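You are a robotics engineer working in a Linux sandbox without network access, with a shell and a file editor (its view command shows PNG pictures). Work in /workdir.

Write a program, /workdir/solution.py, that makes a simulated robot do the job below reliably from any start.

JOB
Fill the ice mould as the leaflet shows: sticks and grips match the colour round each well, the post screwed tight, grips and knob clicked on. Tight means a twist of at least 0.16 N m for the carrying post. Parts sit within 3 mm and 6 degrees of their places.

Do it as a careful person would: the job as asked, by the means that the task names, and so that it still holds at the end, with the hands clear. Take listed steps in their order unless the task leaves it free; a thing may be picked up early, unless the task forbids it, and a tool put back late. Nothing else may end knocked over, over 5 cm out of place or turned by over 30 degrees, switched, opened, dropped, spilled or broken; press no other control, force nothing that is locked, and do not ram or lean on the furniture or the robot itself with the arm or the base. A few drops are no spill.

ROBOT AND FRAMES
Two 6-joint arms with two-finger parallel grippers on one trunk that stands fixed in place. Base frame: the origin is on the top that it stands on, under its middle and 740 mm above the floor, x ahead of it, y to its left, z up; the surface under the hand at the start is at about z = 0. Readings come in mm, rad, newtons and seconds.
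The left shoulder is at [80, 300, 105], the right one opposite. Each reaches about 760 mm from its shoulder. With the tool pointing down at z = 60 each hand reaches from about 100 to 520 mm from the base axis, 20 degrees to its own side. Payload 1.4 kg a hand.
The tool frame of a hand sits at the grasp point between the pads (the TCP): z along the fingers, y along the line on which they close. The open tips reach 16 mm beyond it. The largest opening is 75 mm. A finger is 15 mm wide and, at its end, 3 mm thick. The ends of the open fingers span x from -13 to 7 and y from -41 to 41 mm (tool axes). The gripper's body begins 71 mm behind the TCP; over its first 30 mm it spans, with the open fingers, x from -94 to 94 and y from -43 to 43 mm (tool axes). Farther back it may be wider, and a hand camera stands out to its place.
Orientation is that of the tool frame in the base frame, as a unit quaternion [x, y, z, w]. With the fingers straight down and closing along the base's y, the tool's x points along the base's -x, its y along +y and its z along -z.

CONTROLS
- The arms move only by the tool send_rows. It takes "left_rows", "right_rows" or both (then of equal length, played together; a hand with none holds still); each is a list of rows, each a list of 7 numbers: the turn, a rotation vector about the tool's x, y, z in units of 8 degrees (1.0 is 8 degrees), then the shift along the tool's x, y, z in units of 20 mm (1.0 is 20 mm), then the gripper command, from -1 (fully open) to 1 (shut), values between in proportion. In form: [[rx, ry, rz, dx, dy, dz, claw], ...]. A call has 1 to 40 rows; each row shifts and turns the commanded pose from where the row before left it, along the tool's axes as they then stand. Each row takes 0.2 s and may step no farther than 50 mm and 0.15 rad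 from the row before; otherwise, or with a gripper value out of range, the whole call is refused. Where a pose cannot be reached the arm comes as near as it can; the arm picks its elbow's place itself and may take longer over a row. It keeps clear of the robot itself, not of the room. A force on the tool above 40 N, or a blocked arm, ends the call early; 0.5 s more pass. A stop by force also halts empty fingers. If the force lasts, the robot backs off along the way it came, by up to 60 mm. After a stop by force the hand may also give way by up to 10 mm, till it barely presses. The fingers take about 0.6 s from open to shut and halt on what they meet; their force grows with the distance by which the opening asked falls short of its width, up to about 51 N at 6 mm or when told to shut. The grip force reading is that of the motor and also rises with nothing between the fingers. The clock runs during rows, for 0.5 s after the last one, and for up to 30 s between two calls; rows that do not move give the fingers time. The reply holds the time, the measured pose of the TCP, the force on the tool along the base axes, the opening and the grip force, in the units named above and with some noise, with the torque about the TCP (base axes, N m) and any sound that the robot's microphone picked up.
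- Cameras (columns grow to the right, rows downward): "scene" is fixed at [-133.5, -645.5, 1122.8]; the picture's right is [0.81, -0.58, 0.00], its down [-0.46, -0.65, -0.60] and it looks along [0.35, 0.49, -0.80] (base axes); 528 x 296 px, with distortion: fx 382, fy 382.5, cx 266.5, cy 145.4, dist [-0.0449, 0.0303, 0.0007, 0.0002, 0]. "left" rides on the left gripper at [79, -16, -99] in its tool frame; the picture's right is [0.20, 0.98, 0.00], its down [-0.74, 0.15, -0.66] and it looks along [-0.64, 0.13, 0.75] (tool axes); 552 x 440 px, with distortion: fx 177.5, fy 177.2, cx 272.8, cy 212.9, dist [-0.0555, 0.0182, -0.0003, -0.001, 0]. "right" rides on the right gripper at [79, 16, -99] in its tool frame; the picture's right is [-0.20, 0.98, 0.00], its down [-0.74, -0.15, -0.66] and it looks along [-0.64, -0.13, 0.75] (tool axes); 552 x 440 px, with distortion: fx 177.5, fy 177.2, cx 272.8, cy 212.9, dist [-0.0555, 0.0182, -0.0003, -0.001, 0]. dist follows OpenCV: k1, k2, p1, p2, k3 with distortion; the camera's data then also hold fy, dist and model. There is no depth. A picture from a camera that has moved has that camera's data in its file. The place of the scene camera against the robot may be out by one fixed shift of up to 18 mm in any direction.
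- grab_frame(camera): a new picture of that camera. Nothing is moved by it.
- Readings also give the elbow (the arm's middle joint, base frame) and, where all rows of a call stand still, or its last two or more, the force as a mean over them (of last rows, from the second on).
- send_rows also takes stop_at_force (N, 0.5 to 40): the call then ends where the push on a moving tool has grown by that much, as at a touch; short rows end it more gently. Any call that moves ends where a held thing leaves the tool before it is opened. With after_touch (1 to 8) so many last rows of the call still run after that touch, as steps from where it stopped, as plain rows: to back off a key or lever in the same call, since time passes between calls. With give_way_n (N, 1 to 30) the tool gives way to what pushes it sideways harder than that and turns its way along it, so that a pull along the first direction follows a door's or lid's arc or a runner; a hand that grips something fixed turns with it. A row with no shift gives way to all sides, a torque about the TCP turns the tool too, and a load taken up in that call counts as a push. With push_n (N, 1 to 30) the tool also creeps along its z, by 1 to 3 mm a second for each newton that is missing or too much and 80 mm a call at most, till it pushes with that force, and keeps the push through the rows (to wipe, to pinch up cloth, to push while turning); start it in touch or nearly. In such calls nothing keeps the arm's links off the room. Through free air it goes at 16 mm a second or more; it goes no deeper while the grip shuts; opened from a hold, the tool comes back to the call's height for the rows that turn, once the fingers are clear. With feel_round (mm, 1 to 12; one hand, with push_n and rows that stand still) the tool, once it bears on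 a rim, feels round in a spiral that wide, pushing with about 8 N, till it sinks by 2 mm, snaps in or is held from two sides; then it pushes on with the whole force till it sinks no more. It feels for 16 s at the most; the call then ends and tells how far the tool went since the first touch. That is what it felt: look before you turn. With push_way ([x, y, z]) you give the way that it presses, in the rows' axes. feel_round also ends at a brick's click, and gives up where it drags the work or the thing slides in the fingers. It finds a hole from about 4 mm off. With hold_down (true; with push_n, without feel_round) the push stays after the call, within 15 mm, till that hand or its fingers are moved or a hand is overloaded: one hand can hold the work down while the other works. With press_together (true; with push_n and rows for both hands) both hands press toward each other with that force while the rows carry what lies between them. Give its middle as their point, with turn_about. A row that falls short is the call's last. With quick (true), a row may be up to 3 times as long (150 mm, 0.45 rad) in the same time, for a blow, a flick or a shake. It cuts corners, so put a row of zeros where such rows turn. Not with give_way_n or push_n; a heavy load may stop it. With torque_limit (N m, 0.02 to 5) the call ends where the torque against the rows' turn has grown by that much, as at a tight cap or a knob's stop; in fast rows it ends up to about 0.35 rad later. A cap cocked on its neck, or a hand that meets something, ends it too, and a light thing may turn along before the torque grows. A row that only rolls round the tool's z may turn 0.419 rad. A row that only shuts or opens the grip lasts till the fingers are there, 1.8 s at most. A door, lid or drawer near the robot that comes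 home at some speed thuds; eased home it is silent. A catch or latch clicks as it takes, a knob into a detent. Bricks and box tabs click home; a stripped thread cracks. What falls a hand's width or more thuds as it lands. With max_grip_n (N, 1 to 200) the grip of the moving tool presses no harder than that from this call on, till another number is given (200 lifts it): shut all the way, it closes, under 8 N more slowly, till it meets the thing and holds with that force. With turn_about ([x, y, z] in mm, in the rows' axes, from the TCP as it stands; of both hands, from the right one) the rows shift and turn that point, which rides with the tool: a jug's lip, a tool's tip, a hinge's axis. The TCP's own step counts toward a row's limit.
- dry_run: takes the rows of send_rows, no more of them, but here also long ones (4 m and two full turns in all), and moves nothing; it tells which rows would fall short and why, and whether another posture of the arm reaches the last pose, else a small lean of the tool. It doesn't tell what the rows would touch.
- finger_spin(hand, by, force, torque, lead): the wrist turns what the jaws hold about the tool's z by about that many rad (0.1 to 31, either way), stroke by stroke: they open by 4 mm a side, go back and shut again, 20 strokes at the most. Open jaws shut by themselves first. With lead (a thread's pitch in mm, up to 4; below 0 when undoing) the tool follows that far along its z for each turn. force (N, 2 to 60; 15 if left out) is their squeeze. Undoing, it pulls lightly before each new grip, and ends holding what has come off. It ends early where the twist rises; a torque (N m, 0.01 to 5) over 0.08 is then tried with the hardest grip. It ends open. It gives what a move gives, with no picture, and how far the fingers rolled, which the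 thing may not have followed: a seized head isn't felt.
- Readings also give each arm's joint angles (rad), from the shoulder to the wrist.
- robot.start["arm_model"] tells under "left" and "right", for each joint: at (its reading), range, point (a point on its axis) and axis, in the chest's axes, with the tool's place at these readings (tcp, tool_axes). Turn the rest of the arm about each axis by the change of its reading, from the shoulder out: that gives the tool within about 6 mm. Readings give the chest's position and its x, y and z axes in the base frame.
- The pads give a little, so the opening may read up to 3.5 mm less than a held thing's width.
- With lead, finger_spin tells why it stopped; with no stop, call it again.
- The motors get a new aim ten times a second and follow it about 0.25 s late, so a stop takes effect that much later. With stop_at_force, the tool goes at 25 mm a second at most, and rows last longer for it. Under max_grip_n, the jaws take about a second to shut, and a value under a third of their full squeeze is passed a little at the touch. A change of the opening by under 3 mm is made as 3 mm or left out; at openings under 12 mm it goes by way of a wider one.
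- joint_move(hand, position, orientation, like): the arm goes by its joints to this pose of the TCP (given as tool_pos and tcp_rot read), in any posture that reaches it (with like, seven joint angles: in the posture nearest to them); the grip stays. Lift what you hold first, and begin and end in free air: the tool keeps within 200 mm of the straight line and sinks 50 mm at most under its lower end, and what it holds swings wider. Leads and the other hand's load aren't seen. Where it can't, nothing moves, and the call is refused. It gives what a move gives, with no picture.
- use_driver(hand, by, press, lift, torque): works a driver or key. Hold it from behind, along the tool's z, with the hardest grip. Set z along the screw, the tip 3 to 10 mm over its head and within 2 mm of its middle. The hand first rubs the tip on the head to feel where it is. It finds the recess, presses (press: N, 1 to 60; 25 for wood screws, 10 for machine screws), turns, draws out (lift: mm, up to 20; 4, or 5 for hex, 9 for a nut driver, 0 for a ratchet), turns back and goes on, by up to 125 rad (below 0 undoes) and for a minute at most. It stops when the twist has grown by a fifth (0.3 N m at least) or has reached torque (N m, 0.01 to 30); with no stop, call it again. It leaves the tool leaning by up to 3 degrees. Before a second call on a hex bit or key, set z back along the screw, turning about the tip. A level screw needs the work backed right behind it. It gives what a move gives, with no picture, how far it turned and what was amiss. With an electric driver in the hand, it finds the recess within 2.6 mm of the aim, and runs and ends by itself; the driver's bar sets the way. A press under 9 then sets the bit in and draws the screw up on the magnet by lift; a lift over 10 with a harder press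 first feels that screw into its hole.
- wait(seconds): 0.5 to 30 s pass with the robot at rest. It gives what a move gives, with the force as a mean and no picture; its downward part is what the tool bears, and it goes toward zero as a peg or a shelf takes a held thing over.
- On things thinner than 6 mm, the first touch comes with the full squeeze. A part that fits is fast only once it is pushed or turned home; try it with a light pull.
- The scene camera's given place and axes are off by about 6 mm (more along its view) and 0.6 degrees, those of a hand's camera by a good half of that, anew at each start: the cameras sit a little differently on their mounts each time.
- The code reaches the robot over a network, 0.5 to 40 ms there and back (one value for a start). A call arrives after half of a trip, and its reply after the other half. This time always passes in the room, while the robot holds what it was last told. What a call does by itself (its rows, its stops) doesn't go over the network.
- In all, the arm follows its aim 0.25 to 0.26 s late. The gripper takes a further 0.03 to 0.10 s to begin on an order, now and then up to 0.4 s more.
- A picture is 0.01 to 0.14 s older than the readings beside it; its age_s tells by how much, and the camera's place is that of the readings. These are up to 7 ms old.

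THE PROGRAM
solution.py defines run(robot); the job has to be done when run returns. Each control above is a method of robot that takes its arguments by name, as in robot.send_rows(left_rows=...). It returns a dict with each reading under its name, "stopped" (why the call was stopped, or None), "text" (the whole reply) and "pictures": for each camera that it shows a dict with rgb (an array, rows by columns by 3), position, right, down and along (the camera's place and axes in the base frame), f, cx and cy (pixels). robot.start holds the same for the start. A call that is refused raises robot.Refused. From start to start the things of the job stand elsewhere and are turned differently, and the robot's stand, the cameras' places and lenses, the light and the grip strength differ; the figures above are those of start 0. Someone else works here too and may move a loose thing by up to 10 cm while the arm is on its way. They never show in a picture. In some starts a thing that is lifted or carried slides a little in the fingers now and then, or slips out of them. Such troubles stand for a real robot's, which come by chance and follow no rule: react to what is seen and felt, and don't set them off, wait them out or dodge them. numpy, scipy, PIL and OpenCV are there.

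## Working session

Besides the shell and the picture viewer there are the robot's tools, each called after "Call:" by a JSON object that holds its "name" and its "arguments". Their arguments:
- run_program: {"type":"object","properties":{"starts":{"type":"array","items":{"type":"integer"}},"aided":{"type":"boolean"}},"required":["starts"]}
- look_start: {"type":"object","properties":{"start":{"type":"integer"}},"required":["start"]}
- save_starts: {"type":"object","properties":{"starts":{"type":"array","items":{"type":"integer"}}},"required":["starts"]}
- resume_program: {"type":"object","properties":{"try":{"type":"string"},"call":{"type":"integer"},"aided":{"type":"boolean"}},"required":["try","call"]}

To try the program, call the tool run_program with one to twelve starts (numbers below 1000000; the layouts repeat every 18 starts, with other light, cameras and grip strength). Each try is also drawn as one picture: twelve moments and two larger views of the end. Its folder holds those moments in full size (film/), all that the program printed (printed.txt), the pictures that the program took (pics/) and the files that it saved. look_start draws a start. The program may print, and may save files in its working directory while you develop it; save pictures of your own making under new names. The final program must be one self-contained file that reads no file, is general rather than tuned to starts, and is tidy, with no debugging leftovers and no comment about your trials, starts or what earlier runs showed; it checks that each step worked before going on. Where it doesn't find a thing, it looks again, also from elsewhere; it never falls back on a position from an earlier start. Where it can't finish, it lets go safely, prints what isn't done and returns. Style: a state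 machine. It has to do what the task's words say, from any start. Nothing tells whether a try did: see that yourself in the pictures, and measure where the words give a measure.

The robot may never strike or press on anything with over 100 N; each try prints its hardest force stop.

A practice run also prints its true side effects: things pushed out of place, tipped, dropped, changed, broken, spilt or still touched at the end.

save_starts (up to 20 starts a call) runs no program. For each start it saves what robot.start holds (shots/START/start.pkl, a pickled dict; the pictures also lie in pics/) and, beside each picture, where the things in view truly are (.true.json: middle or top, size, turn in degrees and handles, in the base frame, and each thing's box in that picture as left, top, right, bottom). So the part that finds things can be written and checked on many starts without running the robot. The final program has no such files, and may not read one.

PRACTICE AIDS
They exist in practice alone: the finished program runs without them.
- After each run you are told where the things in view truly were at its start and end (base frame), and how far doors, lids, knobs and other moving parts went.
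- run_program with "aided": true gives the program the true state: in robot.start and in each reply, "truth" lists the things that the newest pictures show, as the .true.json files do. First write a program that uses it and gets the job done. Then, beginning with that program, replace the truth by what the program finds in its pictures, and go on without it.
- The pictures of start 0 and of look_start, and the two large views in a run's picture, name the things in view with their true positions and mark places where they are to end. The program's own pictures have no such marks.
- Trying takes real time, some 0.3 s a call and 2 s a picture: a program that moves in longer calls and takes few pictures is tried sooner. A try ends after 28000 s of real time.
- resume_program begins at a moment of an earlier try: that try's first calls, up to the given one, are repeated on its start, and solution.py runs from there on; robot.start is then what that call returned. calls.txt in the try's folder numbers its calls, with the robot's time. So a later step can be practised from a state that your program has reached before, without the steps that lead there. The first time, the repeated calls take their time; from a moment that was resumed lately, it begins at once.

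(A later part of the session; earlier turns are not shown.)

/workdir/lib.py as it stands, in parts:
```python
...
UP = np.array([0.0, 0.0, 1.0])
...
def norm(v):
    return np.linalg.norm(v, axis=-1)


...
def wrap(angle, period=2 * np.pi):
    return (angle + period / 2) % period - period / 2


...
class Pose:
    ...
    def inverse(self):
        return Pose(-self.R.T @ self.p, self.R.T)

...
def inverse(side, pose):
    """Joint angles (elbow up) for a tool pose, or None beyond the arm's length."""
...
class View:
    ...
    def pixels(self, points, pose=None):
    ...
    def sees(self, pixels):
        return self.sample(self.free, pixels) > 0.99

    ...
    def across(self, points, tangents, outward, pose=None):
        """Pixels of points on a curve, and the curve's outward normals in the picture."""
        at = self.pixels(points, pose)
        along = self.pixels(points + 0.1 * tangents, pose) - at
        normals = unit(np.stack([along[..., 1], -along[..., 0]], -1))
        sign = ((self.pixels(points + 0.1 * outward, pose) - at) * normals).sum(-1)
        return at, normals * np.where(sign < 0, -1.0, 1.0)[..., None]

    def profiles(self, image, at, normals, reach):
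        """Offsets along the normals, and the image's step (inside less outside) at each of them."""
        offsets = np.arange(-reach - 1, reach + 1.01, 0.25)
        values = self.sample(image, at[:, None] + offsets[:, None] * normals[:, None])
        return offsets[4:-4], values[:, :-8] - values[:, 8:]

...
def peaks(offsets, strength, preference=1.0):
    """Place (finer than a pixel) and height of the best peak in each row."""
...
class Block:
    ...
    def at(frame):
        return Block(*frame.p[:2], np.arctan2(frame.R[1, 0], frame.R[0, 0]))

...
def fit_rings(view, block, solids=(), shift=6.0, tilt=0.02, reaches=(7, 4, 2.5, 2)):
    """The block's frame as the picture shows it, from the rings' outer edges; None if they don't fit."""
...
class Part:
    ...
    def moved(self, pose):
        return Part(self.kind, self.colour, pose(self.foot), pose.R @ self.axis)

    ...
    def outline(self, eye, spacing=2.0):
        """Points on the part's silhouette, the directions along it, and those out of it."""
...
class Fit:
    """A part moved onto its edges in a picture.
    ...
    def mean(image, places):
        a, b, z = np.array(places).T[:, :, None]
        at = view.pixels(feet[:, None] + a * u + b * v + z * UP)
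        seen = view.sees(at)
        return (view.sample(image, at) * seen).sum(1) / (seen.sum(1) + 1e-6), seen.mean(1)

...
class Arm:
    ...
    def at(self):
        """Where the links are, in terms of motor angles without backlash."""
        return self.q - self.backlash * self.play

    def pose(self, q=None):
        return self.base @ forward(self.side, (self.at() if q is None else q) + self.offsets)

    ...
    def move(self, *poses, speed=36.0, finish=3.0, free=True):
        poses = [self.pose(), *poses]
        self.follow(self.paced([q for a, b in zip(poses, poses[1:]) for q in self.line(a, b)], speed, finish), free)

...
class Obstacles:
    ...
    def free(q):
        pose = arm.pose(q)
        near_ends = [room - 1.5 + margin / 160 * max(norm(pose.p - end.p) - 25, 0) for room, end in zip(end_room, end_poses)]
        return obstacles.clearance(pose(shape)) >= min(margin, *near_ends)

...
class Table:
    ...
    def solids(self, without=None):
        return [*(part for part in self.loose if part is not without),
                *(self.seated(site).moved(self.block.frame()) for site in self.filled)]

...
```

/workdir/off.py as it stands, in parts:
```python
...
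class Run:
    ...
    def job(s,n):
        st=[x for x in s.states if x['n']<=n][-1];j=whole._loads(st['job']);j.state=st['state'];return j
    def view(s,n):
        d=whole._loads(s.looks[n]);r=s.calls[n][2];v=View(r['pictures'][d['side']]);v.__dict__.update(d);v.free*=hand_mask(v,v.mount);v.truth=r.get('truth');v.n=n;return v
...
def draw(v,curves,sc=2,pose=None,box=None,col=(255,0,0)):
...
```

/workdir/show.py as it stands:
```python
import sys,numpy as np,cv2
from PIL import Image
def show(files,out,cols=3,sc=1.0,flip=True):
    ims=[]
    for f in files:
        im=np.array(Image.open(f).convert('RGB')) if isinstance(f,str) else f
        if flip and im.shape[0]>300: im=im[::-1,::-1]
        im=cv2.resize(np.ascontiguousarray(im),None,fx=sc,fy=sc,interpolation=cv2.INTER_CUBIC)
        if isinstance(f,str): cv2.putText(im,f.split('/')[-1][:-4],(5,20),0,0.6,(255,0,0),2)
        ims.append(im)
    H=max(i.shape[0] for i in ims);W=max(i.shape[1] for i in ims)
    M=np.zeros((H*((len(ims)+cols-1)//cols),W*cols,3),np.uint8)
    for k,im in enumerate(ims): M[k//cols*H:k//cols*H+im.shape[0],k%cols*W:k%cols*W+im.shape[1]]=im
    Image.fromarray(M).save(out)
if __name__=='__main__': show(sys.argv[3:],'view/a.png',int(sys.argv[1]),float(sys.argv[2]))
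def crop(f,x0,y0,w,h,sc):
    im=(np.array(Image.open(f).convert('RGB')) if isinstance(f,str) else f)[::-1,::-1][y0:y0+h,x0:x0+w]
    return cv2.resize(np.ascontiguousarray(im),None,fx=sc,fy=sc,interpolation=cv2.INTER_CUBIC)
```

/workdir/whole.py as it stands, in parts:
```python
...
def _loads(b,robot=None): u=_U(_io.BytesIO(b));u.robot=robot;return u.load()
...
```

View /workdir/view/a.png

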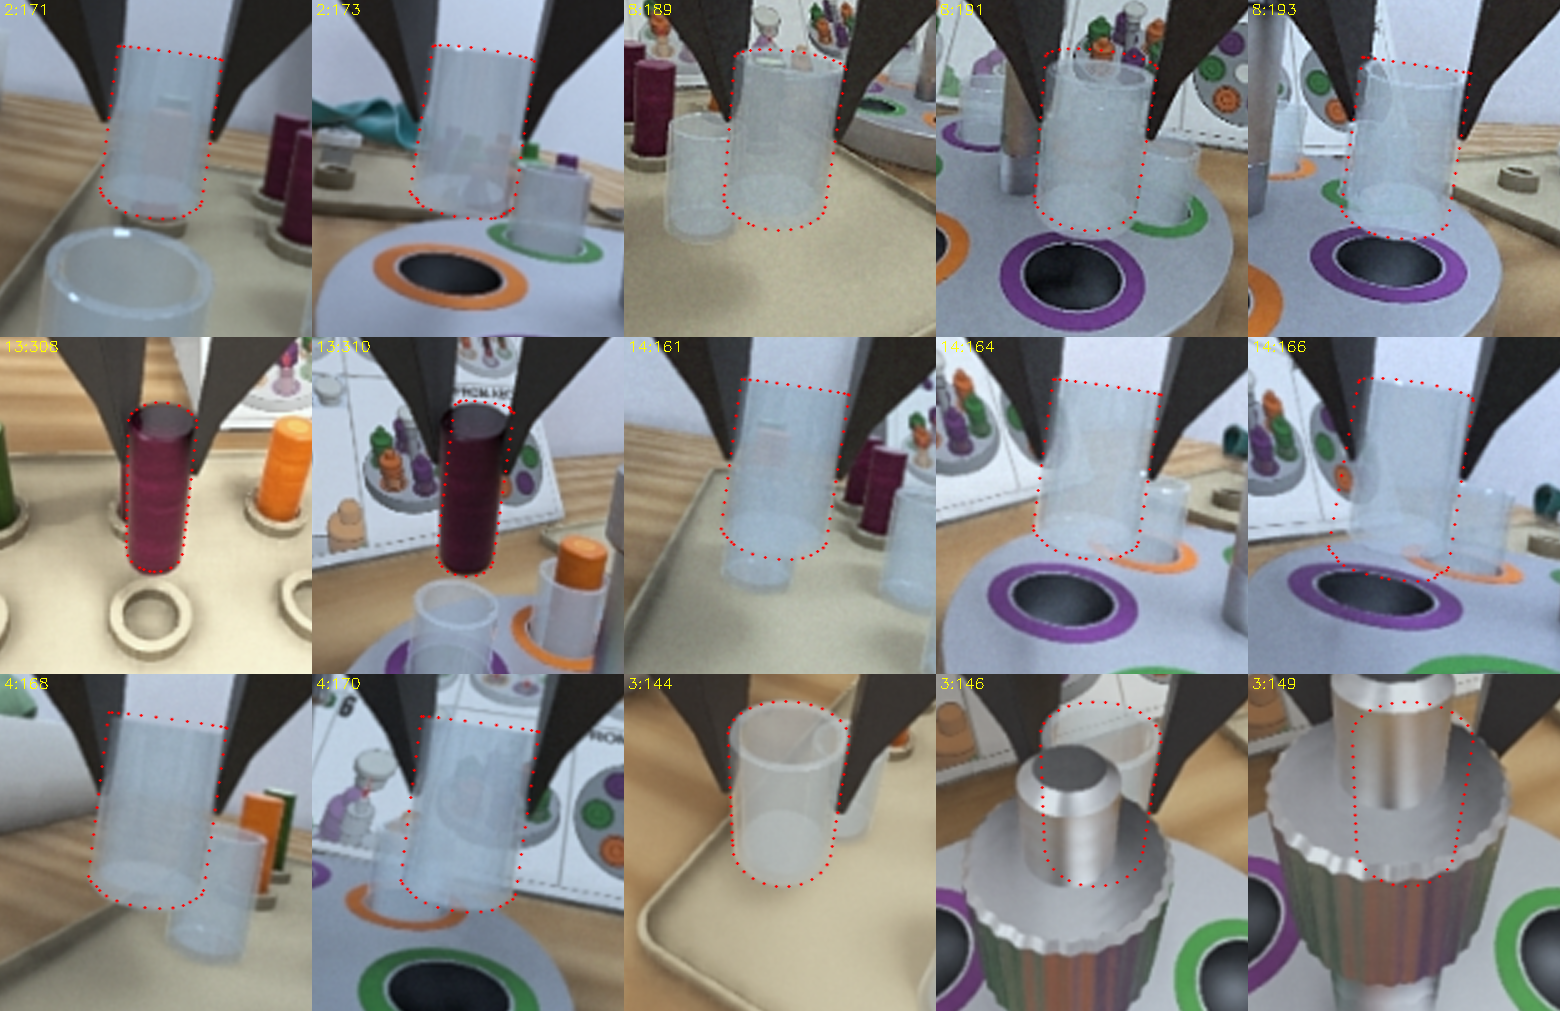

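```bash
cd /workdir && cat > h2.py <<'EOF'
from off import *
# predicted tilt from the grasp pose against true tilt; true centre relative to tool, changes between successive looks
H=pickle.load(open('h1.pkl','rb'));Rs={}
for name,kind,h in H:
    R=Rs.setdefault(name,None) or Run(name);Rs={name:R}
    n0=max(n for n in R.looks if n<h[0][0]);d0=whole._loads(R.looks[n0])
    if d0['load'] is not None: continue
    ax=d0['tool'].R.T@UP;o=[];prev=None
    for n,st,c,tilt,est,gap in h[:14]:
        if c is None: continue
        d=whole._loads(R.looks[n]);pt=np.degrees(np.arccos((d['tool'].R@ax)[2]));et=np.degrees(np.arccos(np.clip(ax@d['load'].axis,-1,1)))
        if abs(pt-tilt)>2.5 or prev is not None and st=='ALIGN' and norm(c-prev)>4.5: o.append('%d%s pred %.0f true %d d%s'%(n,st[0],pt,tilt,np.round(c-prev).astype(int).tolist() if prev is not None else ''))
        prev=c
    if o: print(name,kind,h[0][0],' | '.join(o[:4]))
EOF
OMP_NUM_THREADS=1 python3 h2.py; grep -n "^#301 t" -A32 runs/019_start13/log.txt | cut -c1-160
```

```text
019_start0 stick 331 333A pred 0 true 0 d[-4, 1, -1]
019_start4 tube 168 170A pred 1 true 2 d[-6, 2, 2]
019_start4 tube 222 224A pred 1 true 1 d[-6, 2, 2]
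019_start8 tube 189 191A pred 1 true 1 d[1, 1, 5]
019_start11 tube 143 158A pred 0 true 1 d[4, 3, -1]
019_start13 stick 308 324A pred 28 true 22 d[2, 0, -1] | 326A pred 25 true 19 d[0, 1, 0] | 328A pred 25 true 19 d[0, 0, 0] | 330A pred 25 true 19 d[0, 0, 0]
019_start14 tube 161 164A pred 0 true 0 d[-2, -3, -6]
379:#301 t=472 PICK left purple stick at [352.82 206.36   3.89] -> Site(kind='stick', well=0) merit 18 lean 18
380-      fit[pick] purple stick shown 1.00 agreed 0.65 moved [ 1.59 -0.48  0.06]
381-      fit[pick] purple stick shown 1.00 agreed 0.62 moved [-0.01 -0.07  0.33]
382-      #306 jaws (0,) gap 19.8 moved [-0.06 -0.33 -0.06] F [ 0.2 -0.7  4.7] T [0.03 0.11 0.05]
383-      #307 follow* err [ 1.54 -0.65  1.27] rot 10 F [-0.7  0.  -5.2] T [-0.06 -0.11  0.  ] gap 19.8
384-      fit[fit] purple stick shown 0.58 agreed 0.68 moved [-1.66  1.07  0.43]
385-      fit[fit] purple stick shown 0.59 agreed 0.88 moved [-3.72  1.23 -2.2 ]
386-      load [19.71 -0.18 60.7 ] [-0.67  0.01 -0.74]
387-#308 t=481 CARRY 
388-#309 t=485 ALIGN 
389-      fit[fit] purple stick shown 0.59 agreed 0.78 moved [ 0.3  -0.13 -0.21]
390-      #310 sight dblock [ 1.12 -0.07  0.2 ] tilt [2. 0.] offset [-1.66  1.93 48.97] true-seen [-8.01  8.99 -3.03] tilt 24
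391-      fit[fit] purple stick shown 0.58 agreed 0.73 moved [ 0.19 -0.18  0.16]
392-      #312 sight dblock [ 0.33  0.13 -0.09] tilt [-0.  2.] offset [-2.84  1.12 34.68] true-seen [-8.14  9.16 -2.55] tilt 24
393-      fit[fit] purple stick shown 0.57 agreed 0.75 moved [-0.13  0.04  0.09]
394-      #314 sight dblock [-0.1   0.1  -0.25] tilt [0. 1.] offset [ 0.67  1.72 33.72] true-seen [-8.11  9.2  -2.42] tilt 24
395-      fit[fit] purple stick shown 0.57 agreed 0.77 moved [ 0.1  -0.11 -0.19]
396-      #316 sight dblock [-0.06 -0.26  0.1 ] tilt [1. 2.] offset [ 1.89  0.08 36.97] true-seen [-8.92  9.17 -2.98] tilt 24
397-      fit[fit] purple stick shown 0.57 agreed 0.74 moved [-0.09  0.04  0.14]
398-      #318 sight dblock [0.   0.15 0.1 ] tilt [1. 2.] offset [-2.12  0.64 33.5 ] true-seen [-8.04  9.3  -2.51] tilt 24
399-      fit[fit] purple stick shown 0.57 agreed 0.74 moved [ 0.01 -0.03 -0.12]
400-      #320 sight dblock [ 0.03 -0.06  0.01] tilt [2. 3.] offset [-0.79  0.42 35.4 ] true-seen [-8.39  8.92 -3.22] tilt 24
401-#320 t=492 LOWER 
402-      #321 follow* err [ 0.41 -0.7   0.8 ] rot 1 F [-0.4 -0.8  4.4] T [0.04 0.15 0.04] gap 19.8
403-      #322 follow* err [ 4.29 -4.54 18.7 ] rot 45 F [-0.9  1.3 12.9] T [ 0.3   0.37 -0.02] gap 19.8
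404-      #323 follow* err [ 0.76 -0.52  0.1 ] rot 4 F [ 0.  -0.8 -4.1] T [-0.12 -0.08 -0.03] gap 19.8
405-#323 t=497 ALIGN 
406-      fit[fit] purple stick shown 0.57 agreed 0.77 moved [-2.3   2.87 -1.17]
407-      #324 sight dblock [0.67 0.43 0.55] tilt [ 2. -3.] offset [ 1.64 -5.9  43.37] true-seen [-9.21  9.91 -3.86] tilt 22
408-      fit[fit] purple stick shown 0.58 agreed 0.85 moved [-1.1   0.94  0.29]
409-      #326 sight dblock [-0.71 -0.28  0.06] tilt [ 1. -0.] offset [ 0.83  2.29 38.3 ] true-seen [-7.05  7.67 -3.31] tilt 19
410-      fit[fit] purple stick shown 0.58 agreed 0.86 moved [-0.89  0.69  0.39]
411-      #328 sight dblock [-0.   -0.06  0.17] tilt [ 4. -1.] offset [-1.76  0.74 39.72] true-seen [-6.45  7.16 -3.7 ] tilt 19
```

```bash
cd /workdir && cat > h3.py <<'EOF'
from off import *
# dataset: per hold, the last look before closing, first look with load, looks until first LOWER; true centre in tool frame via the rings
out_=[]
for name in sys.argv[1:]:
    R=Run(name);tb=None;hold=None;prev=None;low=[x['n'] for x in R.states if x['state'] in('LOWER','SET_DOWN')]
    for n in sorted(R.calls):
        T=R.calls[n][2].get('truth') or []
        b=[t for t in T if 'block' in t['name']]
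        if b: tb=b[0]
        if n not in R.looks: continue
        d=whole._loads(R.looks[n]);L=d['load']
        if L is None: hold=None;prev=n;continue
        j=R.job(n-1)
        if hold is None: hold=dict(name=name,n=n,load=L,views=[],true=[],solids=[],before=R.view(prev),part=j.move.part,solids0=j.table.solids(j.move.part));out_.append(hold)
        if any(hold['n']<=k<n for k in low) or len(hold['views'])>4: continue
        v=R.view(n);v.rgb=v.rgb.astype(np.float16);v.free=v.free.astype(np.uint8);hold['views'].append(v);v.state=j.state;hold['solids'].append(j.table.solids(j.move.part));c=None
        if j.state=='ALIGN':
            w=R.view(n);W=hold['load'].moved(w.tool);fr=fit_rings(w,j.table.block,j.table.solids()+[W],3.0,.008)
            if fr is not None:
                B=Block.at(fr);G=fr@Block(*tb['centre'][:2],B.turn+wrap(np.radians(tb['yaw']+120)-B.turn,np.pi/3)).frame().inverse();mid=W.foot+W.axis*W.height/2
                cs=[G(t['centre']) for t in T if L.kind in t['name'] and norm(G(t['centre'])-mid)<15]
                if cs: c=w.tool.inverse()(cs[0])
        hold['true'].append(c)
for h in out_: v=h['before'];v.rgb=v.rgb.astype(np.float16);v.free=v.free.astype(np.uint8)
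open('h3.pkl','wb').write(pickle.dumps(out_));print(len(out_))
EOF
OMP_NUM_THREADS=1 python3 h3.py 019_start{0,2,3,4,5,8,11,13,14}; cat > h4.py <<'EOF'
from off import *
H=pickle.load(open('h3.pkl','rb'))
def f32(v): v.rgb=v.rgb.astype(np.float32);v.free=v.free.astype(np.float32);return v
def frame(L):
    y=np.array([0,1.,0]);return np.array([np.cross(y,L.axis),y,L.axis])
if __name__=='__main__':
  for h in H:
    L=h['load'];T=[t for t in h['true'] if t is not None];F=frame(L);mid=lambda L:L.foot+L.axis*L.height/2
    if not T: continue
    t=np.mean(T,0);v=f32(h['views'][0]);sp=np.vstack([v.tool.R@F.T*[1.5,.4,1.5],np.zeros((3,3))])
    f=Fit(v,L.moved(v.tool),sp,h['solids'][0]);L1=f.part.moved(v.tool.inverse())
    print(h['name'][4:],h['n'],L,'lean %.0f'%np.degrees(np.arccos(-L.axis[2])),'grasp',(F@(mid(L)-t)).round(1),'refit',(F@(mid(L1)-t)).round(1),'%.2f'%f.agreed,'sd',np.std(T,0).round(1))
EOF
OMP_NUM_THREADS=1 python3 h4.py
```

```text
75
start0 54 post lean 22 grasp [-0.5  0.   1.2] refit [-0.6  0.1  1.6] 0.77 sd [0.4 0.2 0.3]
start0 136 tube lean 13 grasp [-0.1 -1.1  0.1] refit [-0.2 -0.6  0.2] 0.85 sd [0.3 0.  0.2]
start0 183 tube lean 13 grasp [ 0.3 -0.9  0.8] refit [ 0.  -0.4  1. ] 0.89 sd [0.1 0.3 0.1]
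start0 201 tube lean 29 grasp [ 1.4 -0.5  0.3] refit [-0.4 -0.2  1. ] 0.67 sd [0.1 0.1 0.1]
start0 232 tube lean 29 grasp [-0.1 -0.6  1. ] refit [-0.9 -0.3  1.2] 0.94 sd [0.3 0.3 0.2]
start0 247 tube lean 29 grasp [-0.1 -0.9  1.2] refit [-1.1 -0.5  1.4] 0.94 sd [0.4 0.1 0.3]
start0 269 tube lean 29 grasp [ 0.8 -0.7  0.6] refit [-0.6 -0.5  1.1] 0.77 sd [0.1 0.1 0.2]
start0 286 orange stick lean 26 grasp [ 1.5 -1.3 -0.5] refit [ 1.  -1.4 -0.4] 0.84 sd [0.6 0.2 0. ]
start0 331 green stick lean 30 grasp [-2.5 -0.4  1. ] refit [-1.3 -0.8  0.7] 0.65 sd [0.1 0.2 0.4]
start2 56 post lean 22 grasp [0.9 0.6 3.5] refit [0.4 0.2 3.9] 0.65 sd [0.4 0.  0.2]
start2 124 tube lean 25 grasp [0.4 0.6 4.5] refit [0.1 0.3 4.7] 0.81 sd [0.1 0.4 0.3]
start2 171 tube lean 45 grasp [ 1.  -1.1  1.1] refit [ 0.1 -1.1  1.3] 0.30 sd [0.3 0.4 0.3]
start2 239 tube lean 34 grasp [-0.7  0.1  1.2] refit [-1.7 -0.   1.4] 1.00 sd [0.2 0.3 0.3]
start2 261 tube lean 25 grasp [-0.8  0.1  1.7] refit [-0.4  0.3  1.4] 0.77 sd [0.1 0.1 0.2]
start2 277 tube lean 25 grasp [0.5 0.2 0.2] refit [-0.5  0.1  0.9] 0.85 sd [0.2 0.1 0.2]
start2 296 tube lean 26 grasp [0.4 0.2 0.3] refit [-0.7  0.   1.2] 0.98 sd [0.  0.4 0.2]
start2 316 green stick lean 29 grasp [-0.4 -0.1  0.5] refit [-0.2 -0.1 -0.1] 0.87 sd [0.1 0.2 0.3]
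start3 56 post lean 22 grasp [-0.2  0.1  0.9] refit [-0.2  0.4  1. ] 0.83 sd [0.1 0.1 0.1]
start3 144 tube lean 13 grasp [-0.8 -0.3  1.2] refit [-0.5 -0.2  0.7] 0.94 sd [0.1 0.4 0.2]
start4 69 post lean 14 grasp [ 0.1 -0.2  0.4] refit [ 0.3 -0.4  0.4] 0.78 sd [0.3 0.6 0.3]
start4 138 tube lean 14 grasp [-0.9 -0.3  0.7] refit [-1.1 -0.1  0.9] 0.89 sd [0.3 0.3 0. ]
start4 168 tube lean 46 grasp [-2.7  0.   2.8] refit [-2.6 -0.1  1.7] 0.46 sd [0.2 0.2 0.2]
start4 222 tube lean 46 grasp [-1.   0.4  1.3] refit [-0.4 -0.2  0.6] 0.72 sd [0.4 0.2 0.3]
start4 257 tube lean 34 grasp [0.6 0.1 1.1] refit [0.6 0.3 0.9] 0.75 sd [0.3 0.5 0.1]
start5 60 post lean 21 grasp [-0.  0.  1.] refit [-0.8 -0.8  1.4] 0.81 sd [0.2 0.2 0. ]
start5 164 tube lean 13 grasp [-0.3 -0.1  0.5] refit [-0.5  0.3  0.7] 0.96 sd [0.4 0.1 0.1]
start5 187 tube lean 13 grasp [-0.7  0.   1.5] refit [-0.3  0.2  1.1] 0.89 sd [0.2 0.2 0.3]
start5 209 tube lean 14 grasp [ 0.7 -0.6  0.4] refit [ 0.4 -0.2  0.4] 0.90 sd [0.  0.1 0.2]
start5 231 tube lean 14 grasp [-0.8 -0.2  0.5] refit [-1.   0.1  0.9] 0.94 sd [0.2 0.2 0.3]
start5 248 tube lean 10 grasp [-0.4 -0.9  0.5] refit [ 0.1 -0.9  0.3] 0.94 sd [0.2 0.4 0.5]
start5 270 tube lean 26 grasp [1.3 0.2 0.2] refit [0.5 0.4 0.7] 1.00 sd [0.2 0.3 0.4]
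start5 293 orange stick lean 18 grasp [-1.7 -0.1  1.9] refit [-0.9 -0.7  1.2] 0.81 sd [0.1 0.1 0. ]
start5 313 orange stick lean 17 grasp [ 0.2 -0.5  1. ] refit [-0.3 -0.5  0.1] 0.89 sd [0.2 0.2 0.1]
start8 54 post lean 22 grasp [0.2 0.6 0.8] refit [-0.7 -0.4  1.2] 0.79 sd [0.5 0.1 0.1]
start8 118 tube lean 14 grasp [-1.4 -0.4  0.9] refit [-1.2 -0.6  1.2] 1.00 sd [0.2 0.3 0.3]
start8 141 tube lean 26 grasp [0.2 1.1 0.6] refit [-0.4  0.8  0.7] 1.00 sd [0.1 0.2 0. ]
start8 166 tube lean 33 grasp [ 0.3 -0.2  1.5] refit [-1.1 -0.2  1.4] 0.87 sd [0.1 0.  0.3]
start8 189 tube lean 34 grasp [0.3 0.6 4.6] refit [-0.5  0.8  4.9] 0.59 sd [0.9 0.1 1.3]
start8 214 tube lean 26 grasp [1.  0.3 0.8] refit [0.7 0.5 0.6] 0.92 sd [0.3 0.2 0.4]
start8 233 tube lean 26 grasp [0.6 0.5 0.5] refit [0.5 0.5 0.5] 0.90 sd [0.2 0.3 0.2]
start8 262 orange stick lean 26 grasp [ 0.  -0.1 -0.4] refit [-0.6 -0.4 -1.1] 0.84 sd [0.6 0.1 0.1]
start8 278 green stick lean 18 grasp [-0.9  0.8  0.1] refit [-1.1  0.7  0.1] 0.91 sd [0.2 0.1 0.3]
start8 295 purple stick lean 34 grasp [-0.2 -1.1  0.5] refit [ 0.5 -1.2 -0.2] 0.83 sd [0.  0.4 0.1]
start8 311 purple stick lean 30 grasp [-0.2 -0.2 -0.1] refit [-0.4  0.1 -0.3] 0.97 sd [0.5 0.2 0.4]
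start8 335 green stick lean 22 grasp [-1.3 -1.1  1.8] refit [-1.2 -0.6  0.6] 0.90 sd [0.6 0.3 0.3]
start8 353 orange stick lean 22 grasp [-0.2 -0.3  1.2] refit [-0.1 -0.4  0.1] 0.90 sd [0.2 0.2 0.1]
start11 52 post lean 22 grasp [0.3 0.3 1.1] refit [ 0.3 -0.   1. ] 0.82 sd [0.1 0.1 0.1]
start11 118 tube lean 17 grasp [-1.5 -0.3  0.6] refit [-1.3 -0.2  0.4] 0.88 sd [0.1 0.  0.2]
start11 143 tube lean 17 grasp [-0.4 -0.1  1. ] refit [-0.2 -0.1  0.8] 0.98 sd [0.2 0.1 0.2]
start13 54 post lean 22 grasp [-0.5 -0.   1.3] refit [-0.2  0.1  1.2] 0.85 sd [0.3 0.2 0.2]
start13 133 tube lean 13 grasp [-0.5 -1.3  0.5] refit [-0.2 -1.2  0.3] 0.88 sd [0.2 0.2 0.4]
start13 158 tube lean 13 grasp [-1.1 -0.7  1. ] refit [-0.7 -0.9  0.9] 1.00 sd [0.3 0.3 0.2]
start13 184 tube lean 14 grasp [-0.3 -0.3  0.7] refit [-0.2 -0.4  0.5] 0.87 sd [0.  0.1 0.1]
start13 221 tube lean 14 grasp [-0.5 -0.1  1. ] refit [ 0.  -0.2  0.5] 0.95 sd [0.1 0.2 0.3]
start13 238 tube lean 5 grasp [-0.3 -0.4  0.1] refit [-0.  -0.6 -0.1] 0.99 sd [0.1 0.2 0.1]
start13 253 tube lean 25 grasp [ 0.6  0.4 -0.1] refit [-0.2  0.4  0.3] 0.92 sd [0.2 0.  0.2]
start13 268 orange stick lean 22 grasp [ 1.6 -0.8 -0.3] refit [ 1.1 -1.3 -0.8] 0.80 sd [0.7 0.3 0.6]
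start13 290 green stick lean 22 grasp [-0.8 -0.5  1.5] refit [-0.9 -0.5  0.9] 0.90 sd [0.1 0.3 0.2]
start13 308 purple stick lean 18 grasp [ 2.6 -0.6  0.6] refit [ 0.7 -0.1  1. ] 0.67 sd [0.2 0.2 0.2]
start13 344 purple stick lean 14 grasp [ 1.2  0.1 -0.8] refit [ 0.5  0.3 -2. ] 0.81 sd [0.  0.2 0.2]
start13 360 green stick lean 14 grasp [ 0.6 -0.2  1.4] refit [-0.2 -0.4  1. ] 0.92 sd [0.1 0.2 0. ]
start13 376 orange stick lean 14 grasp [1.  0.6 0. ] refit [ 0.9  0.3 -1.5] 0.89 sd [0.3 0.1 0.3]
start13 493 green grip lean 30 grasp [ 1.9  0.5 -1.6] refit [ 1.8  0.2 -0.7] 0.87 sd [0.1 0.3 0.5]
start13 535 knob lean 30 grasp [ 3.6  0.3 -1.2] refit [ 2.5  0.3 -1.2] 0.71 sd [0.3 0.1 0.3]
start14 56 post lean 22 grasp [ 0.1 -0.   1. ] refit [ 1.2 -0.   1.2] 0.65 sd [0.5 0.4 0. ]
start14 112 tube lean 14 grasp [-0.3  0.7  0.8] refit [-1.   0.4  1.4] 0.94 sd [0.1 0.3 0.5]
start14 131 tube lean 26 grasp [ 0.8 -0.7  0.4] refit [-0.6 -0.8  1.1] 0.98 sd [0.1 0.1 0.4]
start14 161 tube lean 45 grasp [-0.8 -0.3  1.1] refit [-2.6 -0.8  1.2] 0.29 sd [0.3 0.4 0.4]
```

```bash
cd /workdir && sed -n '1040,1062p' runs/019_start13/log.txt | cut -c1-200; echo; sed -n '/^#68 t=110 SCREW/,/PICK/p' runs/019_start0/log.txt | cut -c1-130 | grep -v "jaws (44"; sed -n '130,142p' runs/019_start5/log.txt | cut -c1-250
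```

```text
      fit[fit] knob shown 0.49 agreed 0.39 moved [0.01 0.2  0.31]
      fit[fit] knob shown 0.54 agreed 0.43 moved [ 7.28  7.91 -2.77]
      #698 sight dblock [ 0.42  0.11 -0.31] tilt [ 1. -4.] offset [  0.22   0.04 120.9 ] true-seen [14.69 14.45 -9.59] tilt 0
#698 t=858 LOWER 
      #699 follow* err [ 0.49  0.25 10.04] rot 22 F [2.9 2.5 6.9] T [-0.16  0.14 -0.1 ] gap 39.9
      fit[fit] knob shown 0.51 agreed 0.34 moved [-0.98 -0.73 -1.3 ]
      fit[fit] knob shown 0.50 agreed 0.32 moved [-1.6  -1.28 -0.28]
      #700 sight dblock [-0.53 -0.83 -0.56] tilt [ 4. -4.] offset [  0.24   0.59 106.65] true-seen [15.52 13.84 -8.09] tilt 1
#700 t=859 CLICK 
      #701 press 20.0 [ -0.46  -5.38 -10.38] F [-1.3  2.2 21.8] T [-0.16  0.1  -0.06] 
      #702 press 27.0 [ -0.79  -5.73 -11.65] F [-0.1  1.1 26.7] T [ 0.   -0.03 -0.03] 
   #703 send_rows: stopped in row 3 (right hand): the arm was blocked; the commanded pose is now the measured one ['stops so far: 1', 'stopped in row 3 (right hand): the arm was blocked; the commanded
CLICK: the right arm was held up: stopped in row 3 (right hand): the arm was blocked; the commanded pose is now the measured one
#703 t=864 RECOVER 
   #704 send_rows: None ['stops so far: 1']
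      #704 follow* err [ -2.73  -2.87 -13.67] rot 47 F [-5.6 -3.8 -5.3] T [ 0.16 -0.06 -0.04] gap 39.9
   #705 joint_move: None ['stops so far: 1']
#705 t=866 CARRY 
   #706 send_rows: None ['stops so far: 1']
#706 t=868 ALIGN 
      fit[fit] knob shown 0.49 agreed 0.37 moved [-0.1  -0.34  1.43]
      fit[fit] knob shown 0.52 agreed 0.48 moved [ 5.74  6.4  -1.69]
      #707 sight dblock [ 0.29  0.53 -0.47] tilt [ 1. -3.] offset [  6.9    3.3  131.13] true-seen [ 9.9   8.59 -7.67] tilt 3

#68 t=110 SCREW 
      #70 sight dblock [-0.93  0.19  0.26] tilt [-2. -6.] 
      #71 follow err [-1.54 -0.14 -5.74] rot 17 F [8.5 7.2 4. ] T [-0.12  0.08  0.08] gap 43.9
      #74 jaws (0, 12) gap 27.2 moved [-0.32 -0.11  0.16] F [-8.5 -7.3 -0.5] T [ 0.02 -0.21 -0.02]
      #75 follow* err [ 0.54 -2.06  3.16] rot 12 F [-7.5 -9.5  0.1] T [ 0.16 -0.02  0.13] gap 27.2
      #78 jaws (0, 12) gap 27.3 moved [-0.21 -0.17 -0.4 ] F [-9.9 -8.6  1. ] T [ 0.15 -0.32 -0.12]
      #79 follow* err [-0.23 -1.32  2.66] rot 13 F [-6.2 -8.4  0. ] T [0.06 0.12 0.07] gap 27.3
      #82 jaws (0, 12) gap 27.3 moved [-1.22 -1.07 -0.11] F [-7.9 -8.4  0.7] T [ 0.11 -0.14 -0.03]
      #83 follow* err [ 1.54 -2.5   4.14] rot 20 F [-6.8 -9.4  0.1] T [0.04 0.1  0.06] gap 27.2
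      #86 jaws (0, 12) gap 27.3 moved [-1.17 -0.77 -0.11] F [-7.6 -8.4  0.8] T [ 0.03 -0.13 -0.05]
      #87 follow* err [ 1.32 -2.19  3.91] rot 18 F [-7.1 -9.2  0.1] T [0.06 0.07 0.08] gap 27.4
      #90 jaws (0, 12) gap 27.4 moved [-1.29 -0.81  0.98] F [-5.2 -5.9 -0.3] T [ 0.13 -0.21 -0.04]
      #91 follow* err [ 1.51 -2.6   4.66] rot 20 F [-6.5 -9.4  0. ] T [0.02 0.13 0.09] gap 27.4
      #94 jaws (0, 12) gap 27.4 moved [-0.97 -0.82 -0.11] F [-3.4 -3.7  0.7] T [ 0.02 -0.14 -0.04]
      #95 follow* err [ 0.93 -1.98  5.23] rot 19 F [-4.9 -9.2  0.8] T [-0.03  0.08  0.11] gap 27.4
      #97 follow err [1.28 2.59 2.87] rot 11 F [-4.9 -4.6 -2.4] T [ 0.04 -0.17 -0.03] gap 44.3
      #98 jaws (0, 12) gap 27.3 moved [-2.52 -1.81 -0.35] F [-5.1 -5.5 -0.8] T [ 0.   -0.09 -0.02]
      #99 follow* err [ 0.55 -1.83  5.1 ] rot 19 F [-6.1 -8.  -0.5] T [-0.03  0.12  0.15] gap 27.3
      #102 jaws (0, 12) gap 27.2 moved [-0.61 -0.39  0.2 ] F [-4.8 -3.9  0.3] T [ 0.01 -0.18 -0.07]
      #103 follow* err [ 0.31 -1.51  4.66] rot 8 F [-6.4 -7.7  0.2] T [0.05 0.04 0.07] gap 27.2
      #106 jaws (0, 12) gap 27.1 moved [-1.07 -0.81  0.44] F [-4.5 -2.8  0. ] T [ 0.01 -0.12 -0.08]
      #107 follow* err [-0.84 -0.68  3.54] rot 13 F [-7.3 -8.8 -0.8] T [ 0.09 -0.01  0.18] gap 27.6
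      #110 jaws (0, 12) gap 27.3 moved [-0.31  0.18  0.8 ] F [-2.3 -2.1  0.2] T [-0.05 -0.07 -0.05]
      #111 follow* err [-1.91 -0.04  3.35] rot 8 F [-6.9 -7.8  0.1] T [0.08 0.01 0.2 ] gap 27.7
      #115 jaws (0,) gap 26.9 moved [ 1.13 -0.78  0.09] F [6.1 3.6 1.1] T [-0.06  0.1   0.12]
      #116 follow* err [-0.52 -0.18  2.71] rot 8 F [9.8 6.  6.6] T [-0.04  0.49  0.25] gap 26.9
      #117 follow* err [-0.23 -0.54  2.71] rot 22 F [6.  2.  2.3] T [0.09 0.43 0.38] gap 26.9
      #120 follow* err [0.37 1.07 1.38] rot 2 F [-7.7 -9.4 -7.4] T [ 0.09 -0.08  0.  ] gap 43.9
      #129 follow err [-3.91  3.29  4.6 ] rot 15 F [ 3.7 -2.9  5.5] T [0.1  0.08 0.06] gap 43.9
#129 t=274 PICK left tube at [258.35 330.73   5.56] -> Site(kind='tube', well=0) merit 16 lean 14
      #122 jaws (44,) gap 43.6 moved [-1.53  2.12 -0.04] F [-3.5 -8.9 -4.4] T [ 0.1  -0.03  0.04]
      #124 jaws (0, 12) gap 27.4 moved [-1.86 -0.68  0.42] F [-8.3 -6.3  0.6] T [-0.03 -0.04  0.05]
      #125 follow* err [ 3.79 -2.27  4.62] rot 25 F [ -3.6 -11.9  -0.4] T [0.09 0.08 0.19] gap 27.7
      #126 jaws (44,) gap 43.6 moved [-1.53  1.91  0.02] F [-2.8 -7.2 -2.4] T [ 0.03 -0.03  0.04]
      #129 jaws (0,) gap 27.1 moved [ 2.83 -1.32 -0.13] F [4.7 4.1 0.3] T [-0.09  0.09  0.13]
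      #130 follow* err [0.69 1.14 4.8 ] rot 25 F [7.  7.5 5.6] T [-0.31  0.21  0.29] gap 27.1
      #131 follow* err [1.16 1.13 4.61] rot 32 F [6.2 6.  4.9] T [-0.16  0.09  0.42] gap 27.1
   #132 send_rows: None ["right hand out of reach, approached as far as the arm can: row 1 (row 1: the arm can't take that pose from this posture; short by 0.0 mm and 0.052 rad)"]
SCREW: the right arm was held up: out of reach
#132 t=297 RECOVER 
      #133 follow* err [-0.51 -0.39  5.21] rot 12 F [-6.3 -6.7 -6.7] T [ 0.12 -0.02 -0.05] gap 43.9
#134 t=300 SCREW 
      #136 sight dblock [ 0.61 -0.2  -0.08] tilt [0. 1.] 
```

```bash
cd /workdir && cat > h5.py <<'EOF'
from h4 import *
ims=[]
for h in H:
    L=h['load']
    if L.kind not in('knob','grip') or not any(t is not None for t in h['true']): continue
    t=np.mean([t for t in h['true'] if t is not None],0);print(L,h['n'],t,L.foot+L.axis*L.height/2)
    T=Part(L.kind,L.colour,t-L.axis*L.height/2+0.8*L.axis,L.axis)
    for v in h['views'][:2]:
        v=f32(v);W=T.moved(v.tool);c=v.pixels(W.foot+W.axis*W.height/2);ims.append(draw(v,[W.outline(v.pose.p,3)[0]],5,box=(c[0],c[1],78,84),col=None))
    v=f32(h['before']);W=T.moved(h['views'][0].tool);W.foot=v.tool(T.foot);W.axis=UP;W2=L.moved(v.tool);c=v.pixels(W.foot+W.axis*W.height/2);print(W.foot,W2.foot)
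    ims.append(draw(v,[W.outline(v.pose.p,3)[0],W2.outline(v.pose.p,3)[0]],5,box=(c[0],c[1],78,84),col=None))
out(ims,3)
EOF
OMP_NUM_THREADS=1 python3 h5.py; python3 - <<'EOF'
import json,glob
for f in sorted(glob.glob('/workdir/shots/0/**/*scene.true.json',recursive=True))[:1]:
    T=json.load(open(f));T=T if isinstance(T,list) else T.get('things',T)
    for t in T: print({k:v for k,v in t.items() if k in('name','size')})
EOF
```

```text
green grip 493 [ 9.79 -0.45 25.6 ] [ 8.96  0.04 27.89]
[ 277.98 -301.69    4.78] [ 279.9  -301.64    2.41]
knob 535 [ 4.78 -0.36 14.81] [ 2.22 -0.02 17.64]
[ 392.58 -359.52    5.32] [ 396.21 -359.81    3.36]
{'name': 'freezer block', 'size': [200.0, 200.0, 44.0]}
{'name': 'mould tube', 'size': [34.0, 34.0, 50.0]}
{'name': 'cucumber stick', 'size': [23.0, 23.0, 60.0]}
{'name': 'mould tube', 'size': [34.0, 34.0, 50.0]}
{'name': 'carrot stick', 'size': [23.0, 23.0, 60.0]}
{'name': 'mould tube', 'size': [34.0, 34.0, 50.0]}
{'name': 'beetroot stick', 'size': [23.0, 23.0, 60.0]}
{'name': 'mould tube', 'size': [34.0, 34.0, 50.0]}
{'name': 'cucumber stick', 'size': [23.0, 23.0, 60.0]}
{'name': 'mould tube', 'size': [34.0, 34.0, 50.0]}
{'name': 'carrot stick', 'size': [23.0, 23.0, 60.0]}
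{'name': 'mould tube', 'size': [34.0, 34.0, 50.0]}
{'name': 'beetroot stick', 'size': [23.0, 23.0, 60.0]}
{'name': 'carrying post', 'size': [28.0, 28.0, 114.0]}
{'name': 'carrying knob', 'size': [42.0, 42.0, 31.0]}
{'name': 'green grip', 'size': [42.0, 42.0, 49.0]}
```

View /workdir/view/a.png

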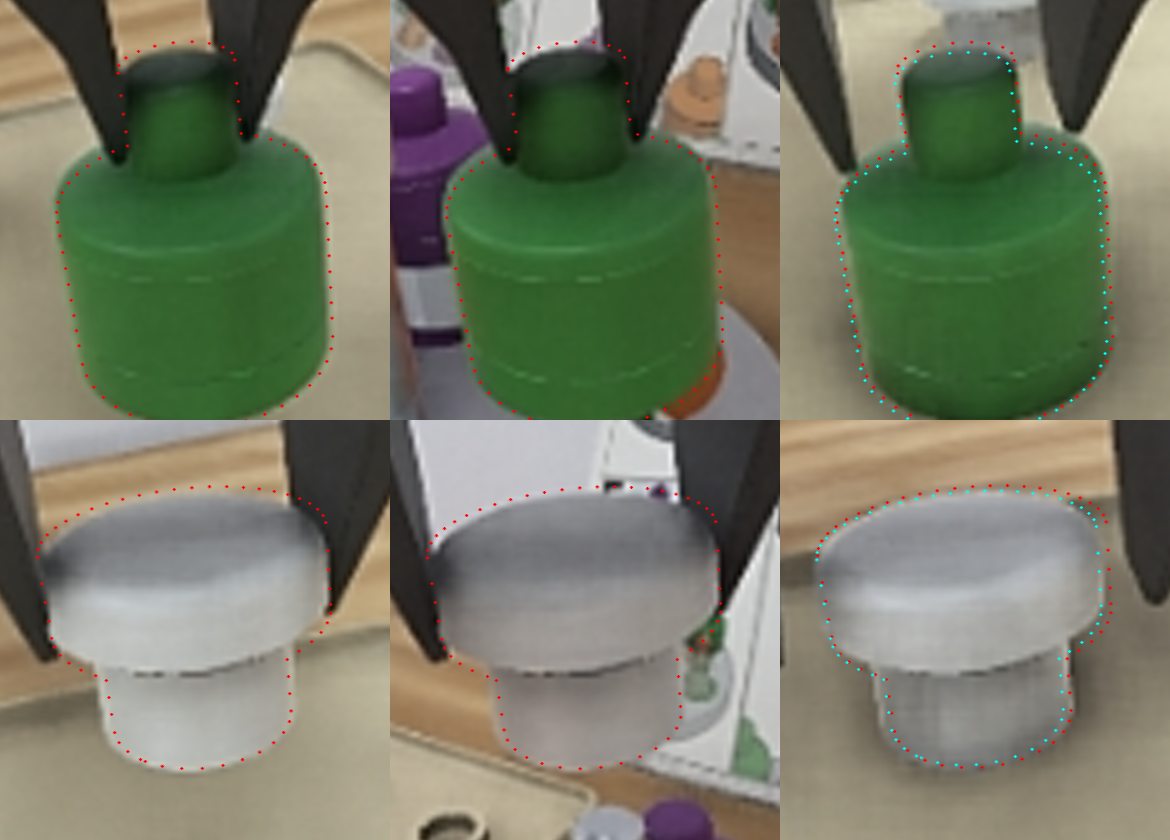

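```bash
cd /workdir && cat > h6.py <<'EOF'
from h4 import *
from scipy.optimize import minimize
def offs(v,W,reach=3):
    P,T,O=W.outline(v.pose.p,1.0);at,nr=v.across(P,T,O);k=v.sees(at);P,at,nr=P[k],at[k],nr[k]
    o,ch=v.profiles(v.rgb,at,nr,reach);e,hh=peaks(o,norm(ch),np.exp(-(o/3)**2/2));k=hh>10
    return P[k],at[k]+e[k,None]*nr[k],e[k]
SH={'knob':(lambda x:[(x[0]-x[1],0,x[1]),(x[0],x[1],x[2]),(21-x[3],x[2],x[2]+x[3]),(21,x[2]+x[3],31-x[4]),(21-x[4],31-x[4],31)],[14.9,.7,19,1.5,2.2]),
    'grip':(lambda x:[(x[5]-x[0],0,x[0]),(x[5],x[0],x[1]),(x[2],x[1],x[1]+1.5),(x[3],x[1]+1.5,49-x[4]),(x[3]-x[4],49-x[4],49)],[.7,26,19.5,8.4,1,21])}
ims=[]
for h in H:
    L=h['load']
    if L.kind not in SH or not any(t is not None for t in h['true']): continue
    t=np.mean([t for t in h['true'] if t is not None],0);fn,x0=SH[L.kind];V=[f32(v) for v in h['views'][:4]]
    def part(x,v):
        T=Part(L.kind,L.colour,t-L.axis*L.height/2+0.8*L.axis+x[-3:],L.axis);T=T.moved(v.tool);T.shape=fn(x);return T
    x=np.r_[x0,0,0,0.]
    for it in range(3):
        E=[offs(v,part(x,v))[1] for v in V]
        def cost(x):
            c=(x[-3:]**2).sum()/.4**2*3
            for v,e in zip(V,E):
                P,T,O=part(x,v).outline(v.pose.p,1.0);at,nr=v.across(P,T,O);d=e[:,None]-at;i=(d**2).sum(-1).argmin(1);r=(d[np.arange(len(e)),i]*nr[i]).sum(1);c+=np.log1p((r/.5)**2).sum()
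            return c
        r=minimize(cost,x,method='Powell',options=dict(xtol=.05,maxfev=400));x=r.x;print(L,x,r.fun,sum(map(len,E)))
    for v in V[:3]: W=part(x,v);c=v.pixels(W.foot+W.axis*W.height/2);ims.append(draw(v,[W.outline(v.pose.p,3)[0]],5,box=(c[0],c[1],78,88),col=None))
out(ims,3)
EOF
OMP_NUM_THREADS=1 python3 h6.py
```

```text
green grip [ 0.1  28.88 19.23  7.56  0.69 20.69  0.12  0.51  0.27] 230.54857542445095 699
green grip [ 0.05 29.2  19.39  7.55  0.69 20.65  0.14  0.51  0.24] 292.542571828212 823
green grip [ 0.04 29.11 19.37  7.49  0.69 20.66  0.14  0.52  0.21] 301.8361737763249 861
knob [15.23  0.76 18.44  1.51  2.93 -0.02  0.31  0.05] 312.3141023677248 510
knob [15.3   1.02 18.52  1.61  2.51  0.07  0.34  0.18] 332.8413711216315 528
knob [15.25  1.01 18.53  1.63  2.58  0.09  0.33  0.18] 331.4393036124789 522
```

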